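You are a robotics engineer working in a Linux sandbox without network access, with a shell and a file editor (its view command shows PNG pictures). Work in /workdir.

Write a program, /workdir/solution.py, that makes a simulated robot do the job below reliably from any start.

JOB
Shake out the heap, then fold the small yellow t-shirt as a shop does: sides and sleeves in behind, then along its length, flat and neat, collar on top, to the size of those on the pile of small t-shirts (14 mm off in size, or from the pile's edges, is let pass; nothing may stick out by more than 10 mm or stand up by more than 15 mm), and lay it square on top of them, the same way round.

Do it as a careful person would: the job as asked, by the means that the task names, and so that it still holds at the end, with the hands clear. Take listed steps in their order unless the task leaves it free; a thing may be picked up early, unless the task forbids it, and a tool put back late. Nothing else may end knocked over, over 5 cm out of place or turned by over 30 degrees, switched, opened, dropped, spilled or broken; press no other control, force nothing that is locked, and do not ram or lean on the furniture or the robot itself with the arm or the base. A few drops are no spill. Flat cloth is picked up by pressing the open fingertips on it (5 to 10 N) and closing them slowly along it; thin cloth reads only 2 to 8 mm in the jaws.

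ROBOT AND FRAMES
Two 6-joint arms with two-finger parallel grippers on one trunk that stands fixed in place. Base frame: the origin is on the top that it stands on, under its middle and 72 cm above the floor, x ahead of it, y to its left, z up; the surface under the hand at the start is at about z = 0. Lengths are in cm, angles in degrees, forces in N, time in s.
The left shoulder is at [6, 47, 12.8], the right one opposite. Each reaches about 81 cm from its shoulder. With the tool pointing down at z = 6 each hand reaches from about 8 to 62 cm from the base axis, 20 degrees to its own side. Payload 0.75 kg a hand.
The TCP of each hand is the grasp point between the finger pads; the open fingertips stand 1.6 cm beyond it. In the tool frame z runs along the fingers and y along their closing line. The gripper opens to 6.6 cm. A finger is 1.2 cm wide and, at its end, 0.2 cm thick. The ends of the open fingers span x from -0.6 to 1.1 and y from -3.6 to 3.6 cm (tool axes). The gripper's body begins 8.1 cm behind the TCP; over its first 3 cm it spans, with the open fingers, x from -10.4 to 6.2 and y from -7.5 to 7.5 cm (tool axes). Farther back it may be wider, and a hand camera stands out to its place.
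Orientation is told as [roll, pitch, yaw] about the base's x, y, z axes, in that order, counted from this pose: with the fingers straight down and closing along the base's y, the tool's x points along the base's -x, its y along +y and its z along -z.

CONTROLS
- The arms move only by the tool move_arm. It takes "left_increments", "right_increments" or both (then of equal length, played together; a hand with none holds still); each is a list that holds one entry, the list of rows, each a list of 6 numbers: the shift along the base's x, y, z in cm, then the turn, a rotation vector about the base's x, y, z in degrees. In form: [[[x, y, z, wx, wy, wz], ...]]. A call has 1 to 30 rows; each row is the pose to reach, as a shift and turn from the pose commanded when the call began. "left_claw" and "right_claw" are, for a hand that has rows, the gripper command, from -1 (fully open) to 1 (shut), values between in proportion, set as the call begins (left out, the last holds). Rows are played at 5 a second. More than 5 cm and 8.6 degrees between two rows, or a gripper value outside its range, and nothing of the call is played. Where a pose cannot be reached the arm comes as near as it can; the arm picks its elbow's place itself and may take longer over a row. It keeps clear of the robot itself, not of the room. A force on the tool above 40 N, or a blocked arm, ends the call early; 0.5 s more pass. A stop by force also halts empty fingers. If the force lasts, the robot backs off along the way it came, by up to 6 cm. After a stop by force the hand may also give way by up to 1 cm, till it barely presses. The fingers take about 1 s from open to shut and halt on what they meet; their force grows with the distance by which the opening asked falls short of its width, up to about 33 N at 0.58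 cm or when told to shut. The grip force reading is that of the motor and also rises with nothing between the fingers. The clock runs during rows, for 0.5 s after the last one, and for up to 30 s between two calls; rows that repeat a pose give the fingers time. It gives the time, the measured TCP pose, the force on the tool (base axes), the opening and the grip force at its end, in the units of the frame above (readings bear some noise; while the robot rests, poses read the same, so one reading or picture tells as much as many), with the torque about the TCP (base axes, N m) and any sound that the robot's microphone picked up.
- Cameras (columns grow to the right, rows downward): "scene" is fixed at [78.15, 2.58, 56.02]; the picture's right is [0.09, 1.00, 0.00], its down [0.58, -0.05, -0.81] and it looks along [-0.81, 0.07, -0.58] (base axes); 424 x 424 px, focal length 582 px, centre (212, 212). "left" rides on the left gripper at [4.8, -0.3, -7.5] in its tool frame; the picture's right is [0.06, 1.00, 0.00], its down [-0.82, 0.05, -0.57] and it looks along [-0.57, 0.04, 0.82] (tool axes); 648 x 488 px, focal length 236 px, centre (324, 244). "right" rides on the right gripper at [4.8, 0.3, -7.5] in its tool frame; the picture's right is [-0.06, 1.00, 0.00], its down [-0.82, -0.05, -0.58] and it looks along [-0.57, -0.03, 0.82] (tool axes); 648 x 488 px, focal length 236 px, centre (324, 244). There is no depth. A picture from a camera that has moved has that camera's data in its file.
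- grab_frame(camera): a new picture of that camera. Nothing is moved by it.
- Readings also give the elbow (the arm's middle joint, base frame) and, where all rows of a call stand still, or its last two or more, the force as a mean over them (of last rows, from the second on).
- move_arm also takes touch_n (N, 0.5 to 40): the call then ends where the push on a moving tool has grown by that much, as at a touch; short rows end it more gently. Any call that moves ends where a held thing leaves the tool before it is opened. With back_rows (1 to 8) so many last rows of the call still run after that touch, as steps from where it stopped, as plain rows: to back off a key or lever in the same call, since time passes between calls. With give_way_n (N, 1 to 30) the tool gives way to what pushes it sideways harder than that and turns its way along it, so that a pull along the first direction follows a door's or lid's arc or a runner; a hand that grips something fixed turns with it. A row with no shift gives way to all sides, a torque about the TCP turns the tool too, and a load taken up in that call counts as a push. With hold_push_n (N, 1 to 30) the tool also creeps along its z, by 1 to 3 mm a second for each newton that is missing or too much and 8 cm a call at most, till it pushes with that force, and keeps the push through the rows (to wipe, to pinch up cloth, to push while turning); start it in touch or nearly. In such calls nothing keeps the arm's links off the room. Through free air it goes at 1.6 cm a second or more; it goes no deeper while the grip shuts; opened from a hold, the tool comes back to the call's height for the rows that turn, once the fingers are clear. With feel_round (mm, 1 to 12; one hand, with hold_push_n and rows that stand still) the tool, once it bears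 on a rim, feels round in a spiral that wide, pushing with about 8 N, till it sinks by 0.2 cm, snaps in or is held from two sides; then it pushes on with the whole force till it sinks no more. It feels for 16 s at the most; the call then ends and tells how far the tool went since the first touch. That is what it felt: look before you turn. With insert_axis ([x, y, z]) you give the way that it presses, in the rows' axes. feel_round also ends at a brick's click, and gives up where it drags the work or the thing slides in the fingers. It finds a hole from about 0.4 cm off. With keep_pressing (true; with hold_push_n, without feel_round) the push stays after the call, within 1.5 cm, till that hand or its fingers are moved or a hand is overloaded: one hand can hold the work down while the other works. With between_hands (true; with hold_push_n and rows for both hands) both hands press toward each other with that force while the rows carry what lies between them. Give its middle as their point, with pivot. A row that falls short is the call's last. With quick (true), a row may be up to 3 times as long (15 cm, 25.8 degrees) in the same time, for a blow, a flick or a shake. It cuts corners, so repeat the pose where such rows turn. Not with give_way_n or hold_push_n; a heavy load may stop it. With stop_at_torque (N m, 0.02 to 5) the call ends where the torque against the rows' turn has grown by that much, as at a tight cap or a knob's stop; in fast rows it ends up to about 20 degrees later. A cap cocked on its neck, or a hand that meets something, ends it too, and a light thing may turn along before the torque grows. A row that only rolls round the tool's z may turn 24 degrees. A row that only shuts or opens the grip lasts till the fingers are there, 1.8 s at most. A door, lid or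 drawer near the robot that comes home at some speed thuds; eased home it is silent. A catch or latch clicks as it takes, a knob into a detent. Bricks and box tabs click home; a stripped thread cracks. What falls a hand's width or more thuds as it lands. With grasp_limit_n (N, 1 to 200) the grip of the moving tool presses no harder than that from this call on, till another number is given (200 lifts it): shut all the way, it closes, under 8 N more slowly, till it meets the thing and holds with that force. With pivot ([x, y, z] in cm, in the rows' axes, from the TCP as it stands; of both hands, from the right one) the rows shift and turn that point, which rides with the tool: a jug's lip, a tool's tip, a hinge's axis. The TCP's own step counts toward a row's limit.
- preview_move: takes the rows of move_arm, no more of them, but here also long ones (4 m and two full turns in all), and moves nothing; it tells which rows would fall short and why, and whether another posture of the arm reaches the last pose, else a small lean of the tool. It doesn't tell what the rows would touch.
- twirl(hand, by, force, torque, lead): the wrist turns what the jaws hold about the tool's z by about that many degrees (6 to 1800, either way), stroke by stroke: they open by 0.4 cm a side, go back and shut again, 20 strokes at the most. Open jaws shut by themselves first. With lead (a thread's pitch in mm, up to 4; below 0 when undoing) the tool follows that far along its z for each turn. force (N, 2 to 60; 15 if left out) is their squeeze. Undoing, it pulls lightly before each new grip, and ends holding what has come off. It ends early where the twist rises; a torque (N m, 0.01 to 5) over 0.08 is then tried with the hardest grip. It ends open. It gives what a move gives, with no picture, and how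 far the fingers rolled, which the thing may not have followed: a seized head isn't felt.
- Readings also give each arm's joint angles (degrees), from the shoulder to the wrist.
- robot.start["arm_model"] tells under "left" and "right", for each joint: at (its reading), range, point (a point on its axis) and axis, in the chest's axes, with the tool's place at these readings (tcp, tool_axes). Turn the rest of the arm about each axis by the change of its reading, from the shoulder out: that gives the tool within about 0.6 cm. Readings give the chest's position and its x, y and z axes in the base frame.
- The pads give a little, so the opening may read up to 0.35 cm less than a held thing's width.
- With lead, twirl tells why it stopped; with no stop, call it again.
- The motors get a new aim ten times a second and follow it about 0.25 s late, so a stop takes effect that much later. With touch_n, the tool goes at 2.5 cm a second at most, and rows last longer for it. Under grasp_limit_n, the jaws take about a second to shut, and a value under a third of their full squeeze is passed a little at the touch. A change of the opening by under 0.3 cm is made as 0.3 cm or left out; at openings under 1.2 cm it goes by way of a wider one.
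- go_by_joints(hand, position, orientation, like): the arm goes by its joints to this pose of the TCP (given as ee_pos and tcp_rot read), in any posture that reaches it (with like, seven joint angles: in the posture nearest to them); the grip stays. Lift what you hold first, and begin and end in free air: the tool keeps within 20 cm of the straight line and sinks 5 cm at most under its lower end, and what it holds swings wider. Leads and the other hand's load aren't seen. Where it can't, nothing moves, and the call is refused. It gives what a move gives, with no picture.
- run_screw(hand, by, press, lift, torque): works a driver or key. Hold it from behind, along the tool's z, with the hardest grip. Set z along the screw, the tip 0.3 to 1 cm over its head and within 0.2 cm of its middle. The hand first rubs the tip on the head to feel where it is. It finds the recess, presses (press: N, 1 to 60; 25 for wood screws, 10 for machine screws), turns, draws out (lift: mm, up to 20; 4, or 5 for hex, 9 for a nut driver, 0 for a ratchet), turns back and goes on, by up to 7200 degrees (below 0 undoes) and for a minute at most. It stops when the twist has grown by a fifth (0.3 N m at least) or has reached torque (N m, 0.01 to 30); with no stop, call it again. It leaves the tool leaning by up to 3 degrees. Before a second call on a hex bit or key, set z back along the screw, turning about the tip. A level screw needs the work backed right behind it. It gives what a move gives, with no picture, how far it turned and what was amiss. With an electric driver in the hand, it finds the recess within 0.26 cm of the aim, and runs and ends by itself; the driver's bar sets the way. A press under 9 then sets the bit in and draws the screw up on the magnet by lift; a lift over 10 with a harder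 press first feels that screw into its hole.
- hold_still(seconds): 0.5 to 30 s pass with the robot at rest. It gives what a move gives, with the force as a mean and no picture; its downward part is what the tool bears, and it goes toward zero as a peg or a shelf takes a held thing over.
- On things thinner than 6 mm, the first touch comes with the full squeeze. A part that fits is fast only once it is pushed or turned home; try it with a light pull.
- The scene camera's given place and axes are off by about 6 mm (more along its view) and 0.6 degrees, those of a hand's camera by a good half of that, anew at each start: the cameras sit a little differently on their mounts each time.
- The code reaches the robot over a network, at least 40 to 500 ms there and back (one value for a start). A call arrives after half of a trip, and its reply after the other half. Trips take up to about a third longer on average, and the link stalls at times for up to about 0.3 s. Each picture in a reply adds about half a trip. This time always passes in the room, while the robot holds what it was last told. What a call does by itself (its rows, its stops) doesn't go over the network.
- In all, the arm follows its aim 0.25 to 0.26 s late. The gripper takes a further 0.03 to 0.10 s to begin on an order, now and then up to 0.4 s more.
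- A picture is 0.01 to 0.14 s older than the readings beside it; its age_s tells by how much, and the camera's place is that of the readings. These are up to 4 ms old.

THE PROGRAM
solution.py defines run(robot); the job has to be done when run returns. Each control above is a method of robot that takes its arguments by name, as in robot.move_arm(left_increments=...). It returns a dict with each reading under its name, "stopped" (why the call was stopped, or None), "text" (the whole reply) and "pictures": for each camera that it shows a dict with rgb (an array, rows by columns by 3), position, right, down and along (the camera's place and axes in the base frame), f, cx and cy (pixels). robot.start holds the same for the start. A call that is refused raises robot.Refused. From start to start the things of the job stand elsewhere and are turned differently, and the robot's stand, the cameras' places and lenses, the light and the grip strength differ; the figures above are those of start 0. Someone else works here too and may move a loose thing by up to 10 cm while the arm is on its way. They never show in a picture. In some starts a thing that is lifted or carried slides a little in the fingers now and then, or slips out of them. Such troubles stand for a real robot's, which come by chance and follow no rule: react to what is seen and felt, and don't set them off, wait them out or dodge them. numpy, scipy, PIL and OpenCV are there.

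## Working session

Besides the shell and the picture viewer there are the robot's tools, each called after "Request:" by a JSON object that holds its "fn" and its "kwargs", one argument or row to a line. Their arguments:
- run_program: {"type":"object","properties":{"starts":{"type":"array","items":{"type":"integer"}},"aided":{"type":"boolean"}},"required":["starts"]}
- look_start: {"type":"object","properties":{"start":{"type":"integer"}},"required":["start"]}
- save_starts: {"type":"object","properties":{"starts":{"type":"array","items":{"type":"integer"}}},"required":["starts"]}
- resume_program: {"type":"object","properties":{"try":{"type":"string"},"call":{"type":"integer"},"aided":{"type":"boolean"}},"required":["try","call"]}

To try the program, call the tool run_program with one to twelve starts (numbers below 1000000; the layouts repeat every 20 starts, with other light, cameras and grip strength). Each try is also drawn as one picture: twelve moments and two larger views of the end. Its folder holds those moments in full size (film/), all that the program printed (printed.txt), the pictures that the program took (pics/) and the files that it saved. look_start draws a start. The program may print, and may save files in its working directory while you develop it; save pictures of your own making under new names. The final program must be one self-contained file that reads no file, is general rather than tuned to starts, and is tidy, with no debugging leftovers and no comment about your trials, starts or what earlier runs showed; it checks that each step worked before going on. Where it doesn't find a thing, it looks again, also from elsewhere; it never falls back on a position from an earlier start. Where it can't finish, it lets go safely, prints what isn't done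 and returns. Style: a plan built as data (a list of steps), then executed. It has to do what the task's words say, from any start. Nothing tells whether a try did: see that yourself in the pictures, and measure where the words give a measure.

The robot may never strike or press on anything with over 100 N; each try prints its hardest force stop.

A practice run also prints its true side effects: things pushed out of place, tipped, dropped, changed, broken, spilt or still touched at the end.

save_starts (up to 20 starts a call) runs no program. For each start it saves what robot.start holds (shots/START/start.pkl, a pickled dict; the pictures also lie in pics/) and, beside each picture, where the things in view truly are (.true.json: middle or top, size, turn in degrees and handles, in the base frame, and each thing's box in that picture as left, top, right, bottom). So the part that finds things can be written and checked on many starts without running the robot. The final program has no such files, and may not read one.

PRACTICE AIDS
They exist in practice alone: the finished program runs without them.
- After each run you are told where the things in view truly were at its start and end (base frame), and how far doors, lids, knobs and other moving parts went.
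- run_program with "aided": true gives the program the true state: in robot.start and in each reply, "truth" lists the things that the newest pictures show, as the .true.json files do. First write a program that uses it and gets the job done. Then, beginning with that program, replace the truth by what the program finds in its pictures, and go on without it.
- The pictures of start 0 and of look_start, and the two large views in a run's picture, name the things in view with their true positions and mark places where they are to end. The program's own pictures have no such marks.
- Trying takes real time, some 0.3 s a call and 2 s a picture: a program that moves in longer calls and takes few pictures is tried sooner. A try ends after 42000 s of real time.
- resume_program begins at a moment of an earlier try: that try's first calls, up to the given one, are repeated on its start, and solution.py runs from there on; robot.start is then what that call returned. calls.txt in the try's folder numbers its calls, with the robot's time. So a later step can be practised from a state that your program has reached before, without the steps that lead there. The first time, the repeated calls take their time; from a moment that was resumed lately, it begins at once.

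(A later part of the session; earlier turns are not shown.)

Request:
{"fn": "run_program", "kwargs": {
  "starts": [128,130,131,137,138,141,142,145,148,149,135,136],
  "aided": true
}}

```text
start 128: the program ran to its end; ended at 365 s after 202 calls; force stops 0; side effects: nieta tee is still touched; picture: runs/017_start128/film.png
truly, at the start (base frame, cm): small yellow t-shirt middle [35.2, 7.3, 2.1], its own corners (two of the hem, then the upper outer ends) [[26.0, 3.6, 0.2], [31.0, 2.3, 2.2], [39.2, -4.4, 0.3], [36.8, 17.1, 0.1]], the middle of its top edge [41.2, 0.3, 0.8], 27% lying open; top towel arm middle [71.7, 31.3, 35.0], turned to 12.0 degrees (shut 0.0, open 122.0); glass cloth middle [74.2, 21.5, 16.1], its own corners [[80.5, 31.3, 5.9], [66.7, 13.7, 5.7], [67.9, 12.6, 6.0], [82.0, 29.5, 6.0]], 13% lying open; lowest towel arm middle [76.5, 24.4, 26.0], turned to 42.0 degrees (shut 0.0, open 122.0); folded white t-shirt middle [30.1, -40.9, 3.0], turned -78.0 degrees; folded pink t-shirt middle [30.5, -41.1, 1.0], turned -79.0 degrees
truly, at the end (base frame, cm): small yellow t-shirt middle [39.9, 6.2, 1.3], its own corners (two of the hem, then the upper outer ends) [[39.5, 17.1, 0.2], [28.3, 9.3, 0.1], [37.4, -6.6, 0.1], [36.2, 12.1, 0.1]], the middle of its top edge [37.1, -3.1, 0.2], 42% lying open
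truly, parts that move: top towel arm turns from 0 (shut) to 122 (open) degrees: 12 at the start, 12 to 12 on the way, 12 at the end; lowest towel arm turns from 0 (shut) to 122 (open) degrees: 42 at the start, 42 to 42 on the way, 42 at the end
Could not neaten: test of starting over

start 130: the program ran to its end; ended at 364 s after 215 calls; force stops 0; side effects: nieta tee is still touched; picture: runs/017_start130/film.png
truly, at the start (base frame, cm): small yellow t-shirt middle [35.4, 7.5, 2.1], its own corners (two of the hem, then the upper outer ends) [[29.2, 15.3, 0.2], [29.4, 10.1, 2.2], [25.4, 0.4, 0.3], [45.2, 8.9, 0.1]], the middle of its top edge [30.5, -0.2, 0.8], 27% lying open; folded white t-shirt middle [36.2, -32.7, 3.0], turned -53.0 degrees; folded pink t-shirt middle [36.6, -32.8, 1.0], turned -55.0 degrees; top towel arm middle [71.7, 31.3, 35.0], turned to 12.0 degrees (shut 0.0, open 122.0); glass cloth middle [74.2, 21.5, 16.1], its own corners [[80.5, 31.3, 5.9], [66.7, 13.7, 5.7], [67.9, 12.6, 6.0], [82.0, 29.5, 6.0]], 13% lying open; lowest towel arm middle [76.5, 24.4, 26.0], turned to 42.0 degrees (shut 0.0, open 122.0)
truly, at the end (base frame, cm): small yellow t-shirt middle [36.2, 5.2, 0.5], its own corners (two of the hem, then the upper outer ends) [[21.4, 19.2, 0.2], [20.6, -5.6, 0.1], [45.7, -14.3, 1.1], [45.4, 24.3, 1.5]], the middle of its top edge [35.9, 5.0, 1.3], 70% lying open; folded pink t-shirt middle [35.9, -31.0, 1.0], turned -58.0 degrees; folded white t-shirt middle [35.6, -31.7, 3.0], turned -59.0 degrees
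truly, parts that move: top towel arm turns from 0 (shut) to 122 (open) degrees: 12 at the start, 12 to 12 on the way, 12 at the end; lowest towel arm turns from 0 (shut) to 122 (open) degrees: 42 at the start, 42 to 42 on the way, 42 at the end
Could not neaten: test of starting over

start 131: the program ran to its end; ended at 279 s after 181 calls; force stops 0; side effects: none; picture: runs/017_start131/film.png
truly, at the start (base frame, cm): small yellow t-shirt middle [35.3, 7.4, 2.1], its own corners (two of the hem, then the upper outer ends) [[25.7, 10.1, 0.2], [28.9, 6.0, 2.2], [31.3, -4.2, 0.3], [42.5, 14.3, 0.1]], the middle of its top edge [35.8, -1.7, 0.8], 27% lying open; folded white t-shirt middle [36.9, -30.6, 3.0], turned -96.0 degrees; folded pink t-shirt middle [37.1, -30.9, 1.0], turned -97.0 degrees; glass cloth middle [74.2, 21.5, 16.1], its own corners [[80.5, 31.3, 5.9], [66.7, 13.7, 5.7], [67.9, 12.6, 6.0], [82.0, 29.5, 6.0]], 13% lying open; top towel arm middle [71.7, 31.3, 35.0], turned to 12.0 degrees (shut 0.0, open 122.0)
truly, at the end (base frame, cm): small yellow t-shirt middle [35.5, -30.1, 5.3], its own corners (two of the hem, then the upper outer ends) [[42.3, -27.9, 4.4], [39.6, -34.8, 4.3], [38.2, -37.2, 4.5], [43.0, -29.2, 4.4]], the middle of its top edge [45.0, -32.5, 3.8], 31% lying open; folded white t-shirt middle [35.9, -30.1, 3.0], turned -102.0 degrees; folded pink t-shirt middle [36.5, -29.4, 1.0], turned -100.0 degrees
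truly, parts that move: top towel arm turns from 0 (shut) to 122 (open) degrees: 12 at the start, 12 to 12 on the way, 12 at the end; lowest towel arm turns from 0 (shut) to 122 (open) degrees: 42 at the start, 42 to 42 on the way, 42 at the end
Not done: the folded shirt sticks out by 12 mm

start 137: the program ran to its end; ended at 335 s after 211 calls; force stops 0; side effects: nieta tee is still touched; picture: runs/017_start137/film.png
truly, at the start (base frame, cm): small yellow t-shirt middle [35.3, 7.5, 2.1], its own corners (two of the hem, then the upper outer ends) [[27.9, 14.2, 0.2], [29.0, 9.1, 2.2], [26.7, -1.2, 0.3], [44.8, 10.5, 0.1]], the middle of its top edge [31.8, -0.9, 0.8], 27% lying open; folded white t-shirt middle [35.3, -25.9, 3.0], turned -122.0 degrees; folded pink t-shirt middle [35.4, -26.3, 1.0], turned -123.0 degrees; glass cloth middle [74.2, 21.5, 16.1], its own corners [[80.5, 31.3, 5.9], [66.7, 13.7, 5.7], [67.9, 12.6, 6.0], [82.0, 29.5, 6.0]], 13% lying open; lowest towel arm middle [76.5, 24.4, 26.0], turned to 42.0 degrees (shut 0.0, open 122.0)
truly, at the end (base frame, cm): small yellow t-shirt middle [39.1, 8.2, 0.9], its own corners (two of the hem, then the upper outer ends) [[47.9, -5.6, 1.2], [37.8, -7.4, 0.2], [23.5, 13.2, 0.4], [36.3, 12.6, 1.3]], the middle of its top edge [37.9, 19.4, 0.5], 59% lying open; folded white t-shirt middle [36.3, -25.1, 3.0], turned -117.0 degrees; folded pink t-shirt middle [36.6, -25.3, 1.0], turned -117.0 degrees
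truly, parts that move: lowest towel arm turns from 0 (shut) to 122 (open) degrees: 42 at the start, 42 to 42 on the way, 42 at the end; top towel arm turns from 0 (shut) to 122 (open) degrees: 12 at the start, 12 to 12 on the way, 12 at the end
Could not neaten: test of starting over

start 138: the program ran to its end; ended at 350 s after 198 calls; force stops 0; side effects: nieta tee is still touched; picture: runs/017_start138/film.png
truly, at the start (base frame, cm): small yellow t-shirt middle [35.2, 7.4, 2.1], its own corners (two of the hem, then the upper outer ends) [[25.3, 7.5, 0.2], [29.4, 4.3, 2.2], [34.5, -4.9, 0.3], [40.4, 15.9, 0.1]], the middle of its top edge [38.1, -1.3, 0.8], 27% lying open; folded white t-shirt middle [34.7, -31.8, 3.0], turned -89.0 degrees; folded pink t-shirt middle [35.1, -32.0, 1.0], turned -90.0 degrees; glass cloth middle [74.2, 21.5, 16.1], its own corners [[80.5, 31.3, 5.9], [66.7, 13.7, 5.7], [67.9, 12.6, 6.0], [82.0, 29.5, 6.0]], 13% lying open; lowest towel arm middle [76.5, 24.4, 26.0], turned to 42.0 degrees (shut 0.0, open 122.0)
truly, at the end (base frame, cm): small yellow t-shirt middle [40.2, 7.8, 1.2], its own corners (two of the hem, then the upper outer ends) [[35.6, 12.3, 1.4], [24.1, 12.0, 0.2], [40.2, -1.6, 0.1], [36.0, 10.6, 1.4]], the middle of its top edge [43.8, -1.7, 0.3], 44% lying open; folded pink t-shirt middle [36.5, -30.9, 1.0], turned -89.0 degrees; folded white t-shirt middle [36.1, -31.2, 3.0], turned -88.0 degrees; glass cloth middle [74.2, 21.5, 16.1], its own corners [[80.5, 31.3, 5.9], [66.7, 13.7, 5.7], [67.9, 12.6, 6.0], [82.0, 29.5, 6.0]], 13% lying open
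truly, parts that move: lowest towel arm turns from 0 (shut) to 122 (open) degrees: 42 at the start, 42 to 42 on the way, 42 at the end; second towel arm turns from 0 (shut) to 122 (open) degrees: 77 at the start, 77 to 77 on the way, 77 at the end
Could not neaten: test of starting over

start 141: the program ran to its end; ended at 289 s after 187 calls; force stops 0; side effects: none; picture: runs/017_start141/film.png
truly, at the start (base frame, cm): small yellow t-shirt middle [35.6, 7.6, 2.1], its own corners (two of the hem, then the upper outer ends) [[36.0, 17.5, 0.2], [32.7, 13.5, 2.2], [23.3, 8.7, 0.3], [43.9, 2.1, 0.1]], the middle of its top edge [26.8, 5.0, 0.8], 26% lying open; folded white t-shirt middle [27.6, -42.1, 3.0], turned -107.0 degrees; folded pink t-shirt middle [27.8, -42.4, 1.0], turned -108.0 degrees
truly, at the end (base frame, cm): small yellow t-shirt middle [26.6, -40.7, 5.2], its own corners (two of the hem, then the upper outer ends) [[35.8, -35.1, 4.7], [29.9, -47.3, 4.7], [31.7, -43.9, 4.7], [29.6, -42.9, 4.6]], the middle of its top edge [35.9, -43.9, 4.0], 33% lying open; folded white t-shirt middle [27.3, -40.6, 3.0], turned -110.0 degrees
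truly, parts that move: lowest towel arm turns from 0 (shut) to 122 (open) degrees: 42 at the start, 42 to 42 on the way, 42 at the end; top towel arm turns from 0 (shut) to 122 (open) degrees: 12 at the start, 12 to 12 on the way, 12 at the end
Not done: the folded shirt is 23 mm off in size and sticks out by 12 mm

start 142: the program ran to its end; ended at 389 s after 201 calls; force stops 0; side effects: nieta tee is still touched; picture: runs/017_start142/film.png
truly, at the start (base frame, cm): small yellow t-shirt middle [35.2, 7.4, 2.1], its own corners (two of the hem, then the upper outer ends) [[25.3, 8.2, 0.2], [29.2, 4.8, 2.2], [33.6, -4.8, 0.3], [41.0, 15.5, 0.1]], the middle of its top edge [37.5, -1.5, 0.8], 26% lying open; folded white t-shirt middle [33.8, -41.1, 3.0], turned -75.0 degrees; folded pink t-shirt middle [34.1, -41.3, 1.0], turned -77.0 degrees
truly, at the end (base frame, cm): small yellow t-shirt middle [39.8, 5.6, 0.9], its own corners (two of the hem, then the upper outer ends) [[43.9, 18.8, 1.7], [44.4, 14.6, 2.8], [49.1, -12.9, 0.8], [24.6, 16.4, 0.2]], the middle of its top edge [30.5, -3.9, 0.2], 65% lying open
truly, parts that move: lowest towel arm turns from 0 (shut) to 122 (open) degrees: 42 at the start, 42 to 42 on the way, 42 at the end; top towel arm turns from 0 (shut) to 122 (open) degrees: 12 at the start, 12 to 12 on the way, 12 at the end
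Could not neaten: test of starting over

start 145: the program ran to its end; ended at 336 s after 221 calls; force stops 0; side effects: nieta tee is still touched; picture: runs/017_start145/film.png
truly, at the start (base frame, cm): small yellow t-shirt middle [35.2, 7.4, 2.1], its own corners (two of the hem, then the upper outer ends) [[25.3, 8.2, 0.2], [29.2, 4.8, 2.2], [33.6, -4.8, 0.3], [41.0, 15.5, 0.1]], the middle of its top edge [37.4, -1.5, 0.8], 26% lying open; folded white t-shirt middle [28.9, -29.0, 3.0], turned -58.0 degrees; folded pink t-shirt middle [29.3, -29.1, 1.0], turned -59.0 degrees; top towel arm middle [71.7, 31.3, 35.0], turned to 12.0 degrees (shut 0.0, open 122.0); glass cloth middle [74.2, 21.5, 16.1], its own corners [[80.5, 31.3, 5.9], [66.7, 13.7, 5.7], [67.9, 12.6, 6.0], [82.0, 29.5, 6.0]], 13% lying open; lowest towel arm middle [76.5, 24.4, 26.0], turned to 42.0 degrees (shut 0.0, open 122.0)
truly, at the end (base frame, cm): small yellow t-shirt middle [39.2, 8.3, 0.8], its own corners (two of the hem, then the upper outer ends) [[46.8, -8.9, 1.8], [36.3, -7.3, 0.2], [22.0, 15.9, 0.7], [40.2, 16.6, 2.6]], the middle of its top edge [40.8, 18.9, 0.4], 68% lying open; folded pink t-shirt middle [30.3, -26.5, 1.0], turned -64.0 degrees; folded white t-shirt middle [29.9, -27.0, 3.0], turned -64.0 degrees; glass cloth middle [74.2, 21.5, 16.1], its own corners [[80.5, 31.3, 5.9], [66.7, 13.7, 5.7], [67.9, 12.6, 6.0], [82.0, 29.5, 6.0]], 13% lying open
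truly, parts that move: top towel arm turns from 0 (shut) to 122 (open) degrees: 12 at the start, 12 to 12 on the way, 12 at the end; lowest towel arm turns from 0 (shut) to 122 (open) degrees: 42 at the start, 42 to 42 on the way, 42 at the end
Could not neaten: test of starting over

start 148: the program ran to its end; ended at 270 s after 184 calls; force stops 0; side effects: none; picture: runs/017_start148/film.png
truly, at the start (base frame, cm): small yellow t-shirt middle [35.2, 7.3, 2.1], its own corners (two of the hem, then the upper outer ends) [[26.0, 3.6, 0.2], [31.0, 2.3, 2.2], [39.2, -4.4, 0.3], [36.8, 17.1, 0.1]], the middle of its top edge [41.2, 0.3, 0.8], 27% lying open; folded white t-shirt middle [30.1, -40.9, 3.0], turned -78.0 degrees; folded pink t-shirt middle [30.5, -41.1, 1.0], turned -79.0 degrees; glass cloth middle [74.2, 21.5, 16.1], its own corners [[80.5, 31.3, 5.9], [66.7, 13.7, 5.7], [67.9, 12.6, 6.0], [82.0, 29.5, 6.0]], 13% lying open; lowest towel arm middle [76.5, 24.4, 26.0], turned to 42.0 degrees (shut 0.0, open 122.0)
truly, at the end (base frame, cm): small yellow t-shirt middle [29.8, -38.9, 5.3], its own corners (two of the hem, then the upper outer ends) [[34.5, -31.5, 4.7], [35.7, -41.7, 4.2], [35.8, -39.6, 4.5], [33.3, -35.4, 4.9]], the middle of its top edge [39.3, -35.8, 3.1], 32% lying open; folded white t-shirt middle [29.8, -39.7, 3.0], turned -79.0 degrees
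truly, parts that move: lowest towel arm turns from 0 (shut) to 122 (open) degrees: 42 at the start, 42 to 42 on the way, 42 at the end; top towel arm turns from 0 (shut) to 122 (open) degrees: 12 at the start, 12 to 12 on the way, 12 at the end
Not done: the folded shirt is 17 mm off in size

start 149: the program ran to its end; ended at 344 s after 226 calls; force stops 0; side effects: nieta tee is still touched; picture: runs/017_start149/film.png
truly, at the start (base frame, cm): small yellow t-shirt middle [35.2, 7.3, 2.1], its own corners (two of the hem, then the upper outer ends) [[25.3, 6.5, 0.2], [29.7, 3.8, 2.2], [35.7, -4.9, 0.3], [39.5, 16.3, 0.1]], the middle of its top edge [38.9, -1.0, 0.8], 27% lying open; folded white t-shirt middle [31.1, -24.8, 3.0], turned -127.0 degrees; folded pink t-shirt middle [31.2, -25.2, 1.0], turned -128.0 degrees; top towel arm middle [71.7, 31.3, 35.0], turned to 12.0 degrees (shut 0.0, open 122.0); glass cloth middle [74.2, 21.5, 16.1], its own corners [[80.5, 31.3, 5.9], [66.7, 13.7, 5.7], [67.9, 12.6, 6.0], [82.0, 29.5, 6.0]], 13% lying open; lowest towel arm middle [76.5, 24.4, 26.0], turned to 42.0 degrees (shut 0.0, open 122.0)
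truly, at the end (base frame, cm): small yellow t-shirt middle [37.7, 3.5, 0.6], its own corners (two of the hem, then the upper outer ends) [[30.2, 17.9, 0.2], [46.6, 21.8, 0.2], [36.9, -1.0, 1.2], [21.2, -7.3, 0.8]], the middle of its top edge [42.6, -10.7, 0.2], 71% lying open; folded pink t-shirt middle [30.3, -23.9, 1.0], turned -118.0 degrees; folded white t-shirt middle [30.0, -24.0, 3.0], turned -120.0 degrees; glass cloth middle [74.2, 21.5, 16.1], its own corners [[80.5, 31.3, 5.9], [66.7, 13.7, 5.7], [67.9, 12.6, 6.0], [82.0, 29.5, 6.0]], 13% lying open; lowest towel arm middle [76.5, 24.4, 26.0], turned to 42.0 degrees (shut 0.0, open 122.0); top towel arm middle [71.7, 31.3, 35.0], turned to 12.0 degrees (shut 0.0, open 122.0)
truly, parts that move: top towel arm turns from 0 (shut) to 122 (open) degrees: 12 at the start, 12 to 12 on the way, 12 at the end; lowest towel arm turns from 0 (shut) to 122 (open) degrees: 42 at the start, 42 to 42 on the way, 42 at the end; second towel arm turns from 0 (shut) to 122 (open) degrees: 77 at the start, 77 to 77 on the way, 77 at the end
Could not shake the shirt out and lay it face up: stopped in row 3 (right hand): the held thing left the tool; the commanded pose is now the measured one
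Could not neaten: test of starting over

start 135: the program ran to its end; ended at 362 s after 209 calls; force stops 0; side effects: nieta tee is still touched; picture: runs/017_start135/film.png
truly, at the start (base frame, cm): small yellow t-shirt middle [35.7, 7.2, 2.1], its own corners (two of the hem, then the upper outer ends) [[45.2, 4.1, 0.2], [42.2, 8.3, 2.2], [40.0, 18.7, 0.3], [28.3, 0.5, 0.1]], the middle of its top edge [35.6, 16.3, 0.8], 26% lying open; top towel arm middle [71.7, 31.3, 35.0], turned to 12.0 degrees (shut 0.0, open 122.0); glass cloth middle [74.2, 21.5, 16.1], its own corners [[80.5, 31.3, 5.9], [66.7, 13.7, 5.7], [67.9, 12.6, 6.0], [82.0, 29.5, 6.0]], 13% lying open; lowest towel arm middle [76.5, 24.4, 26.0], turned to 42.0 degrees (shut 0.0, open 122.0); folded white t-shirt middle [29.2, -41.0, 3.0], turned -91.0 degrees; folded pink t-shirt middle [29.5, -41.3, 1.0], turned -92.0 degrees
truly, at the end (base frame, cm): small yellow t-shirt middle [37.5, 6.9, 2.0], its own corners (two of the hem, then the upper outer ends) [[29.2, 7.1, 0.1], [33.8, 3.1, 0.1], [40.0, 11.5, 1.0], [40.7, 10.1, 0.1]], the middle of its top edge [42.5, 7.8, 0.2], 23% lying open; gas ring board middle [52.9, -6.0, -19.7], turned -90.0 degrees; glass cloth middle [74.2, 21.5, 16.1], its own corners [[80.5, 31.3, 5.9], [66.7, 13.7, 5.7], [67.9, 12.6, 6.0], [82.0, 29.5, 6.0]], 13% lying open; lowest towel arm middle [76.5, 24.4, 26.0], turned to 42.0 degrees (shut 0.0, open 122.0)
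truly, parts that move: top towel arm turns from 0 (shut) to 122 (open) degrees: 12 at the start, 12 to 12 on the way, 12 at the end; lowest towel arm turns from 0 (shut) to 122 (open) degrees: 42 at the start, 42 to 42 on the way, 42 at the end
Could not neaten: test of starting over

start 136: the program ran to its end; ended at 413 s after 252 calls; force stops 0; side effects: none; picture: runs/017_start136/film.png
truly, at the start (base frame, cm): small yellow t-shirt middle [35.6, 7.0, 2.1], its own corners (two of the hem, then the upper outer ends) [[40.6, -1.6, 0.2], [41.2, 3.6, 2.2], [46.5, 12.7, 0.3], [25.6, 7.1, 0.1]], the middle of its top edge [41.6, 13.9, 0.8], 27% lying open; folded white t-shirt middle [33.6, -31.3, 3.0], turned -121.0 degrees; folded pink t-shirt middle [33.7, -31.7, 1.0], turned -123.0 degrees
truly, at the end (base frame, cm): small yellow t-shirt middle [31.8, -29.9, 5.3], its own corners (two of the hem, then the upper outer ends) [[40.5, -28.5, 4.2], [33.4, -35.6, 4.6], [35.0, -33.4, 4.4], [34.6, -30.6, 4.5]], the middle of its top edge [40.2, -35.3, 4.2], 32% lying open; folded white t-shirt middle [32.8, -30.2, 3.0], turned -124.0 degrees; folded pink t-shirt middle [33.0, -30.0, 1.0], turned -124.0 degrees
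truly, parts that move: lowest towel arm turns from 0 (shut) to 122 (open) degrees: 42 at the start, 42 to 42 on the way, 42 at the end; top towel arm turns from 0 (shut) to 122 (open) degrees: 12 at the start, 12 to 12 on the way, 12 at the end; second towel arm turns from 0 (shut) to 122 (open) degrees: 77 at the start, 77 to 77 on the way, 77 at the end
Could not fold one side and its sleeve in behind: the shirt does not lie flat with its sides in
Not done: the folded shirt is 17 mm off in size
```

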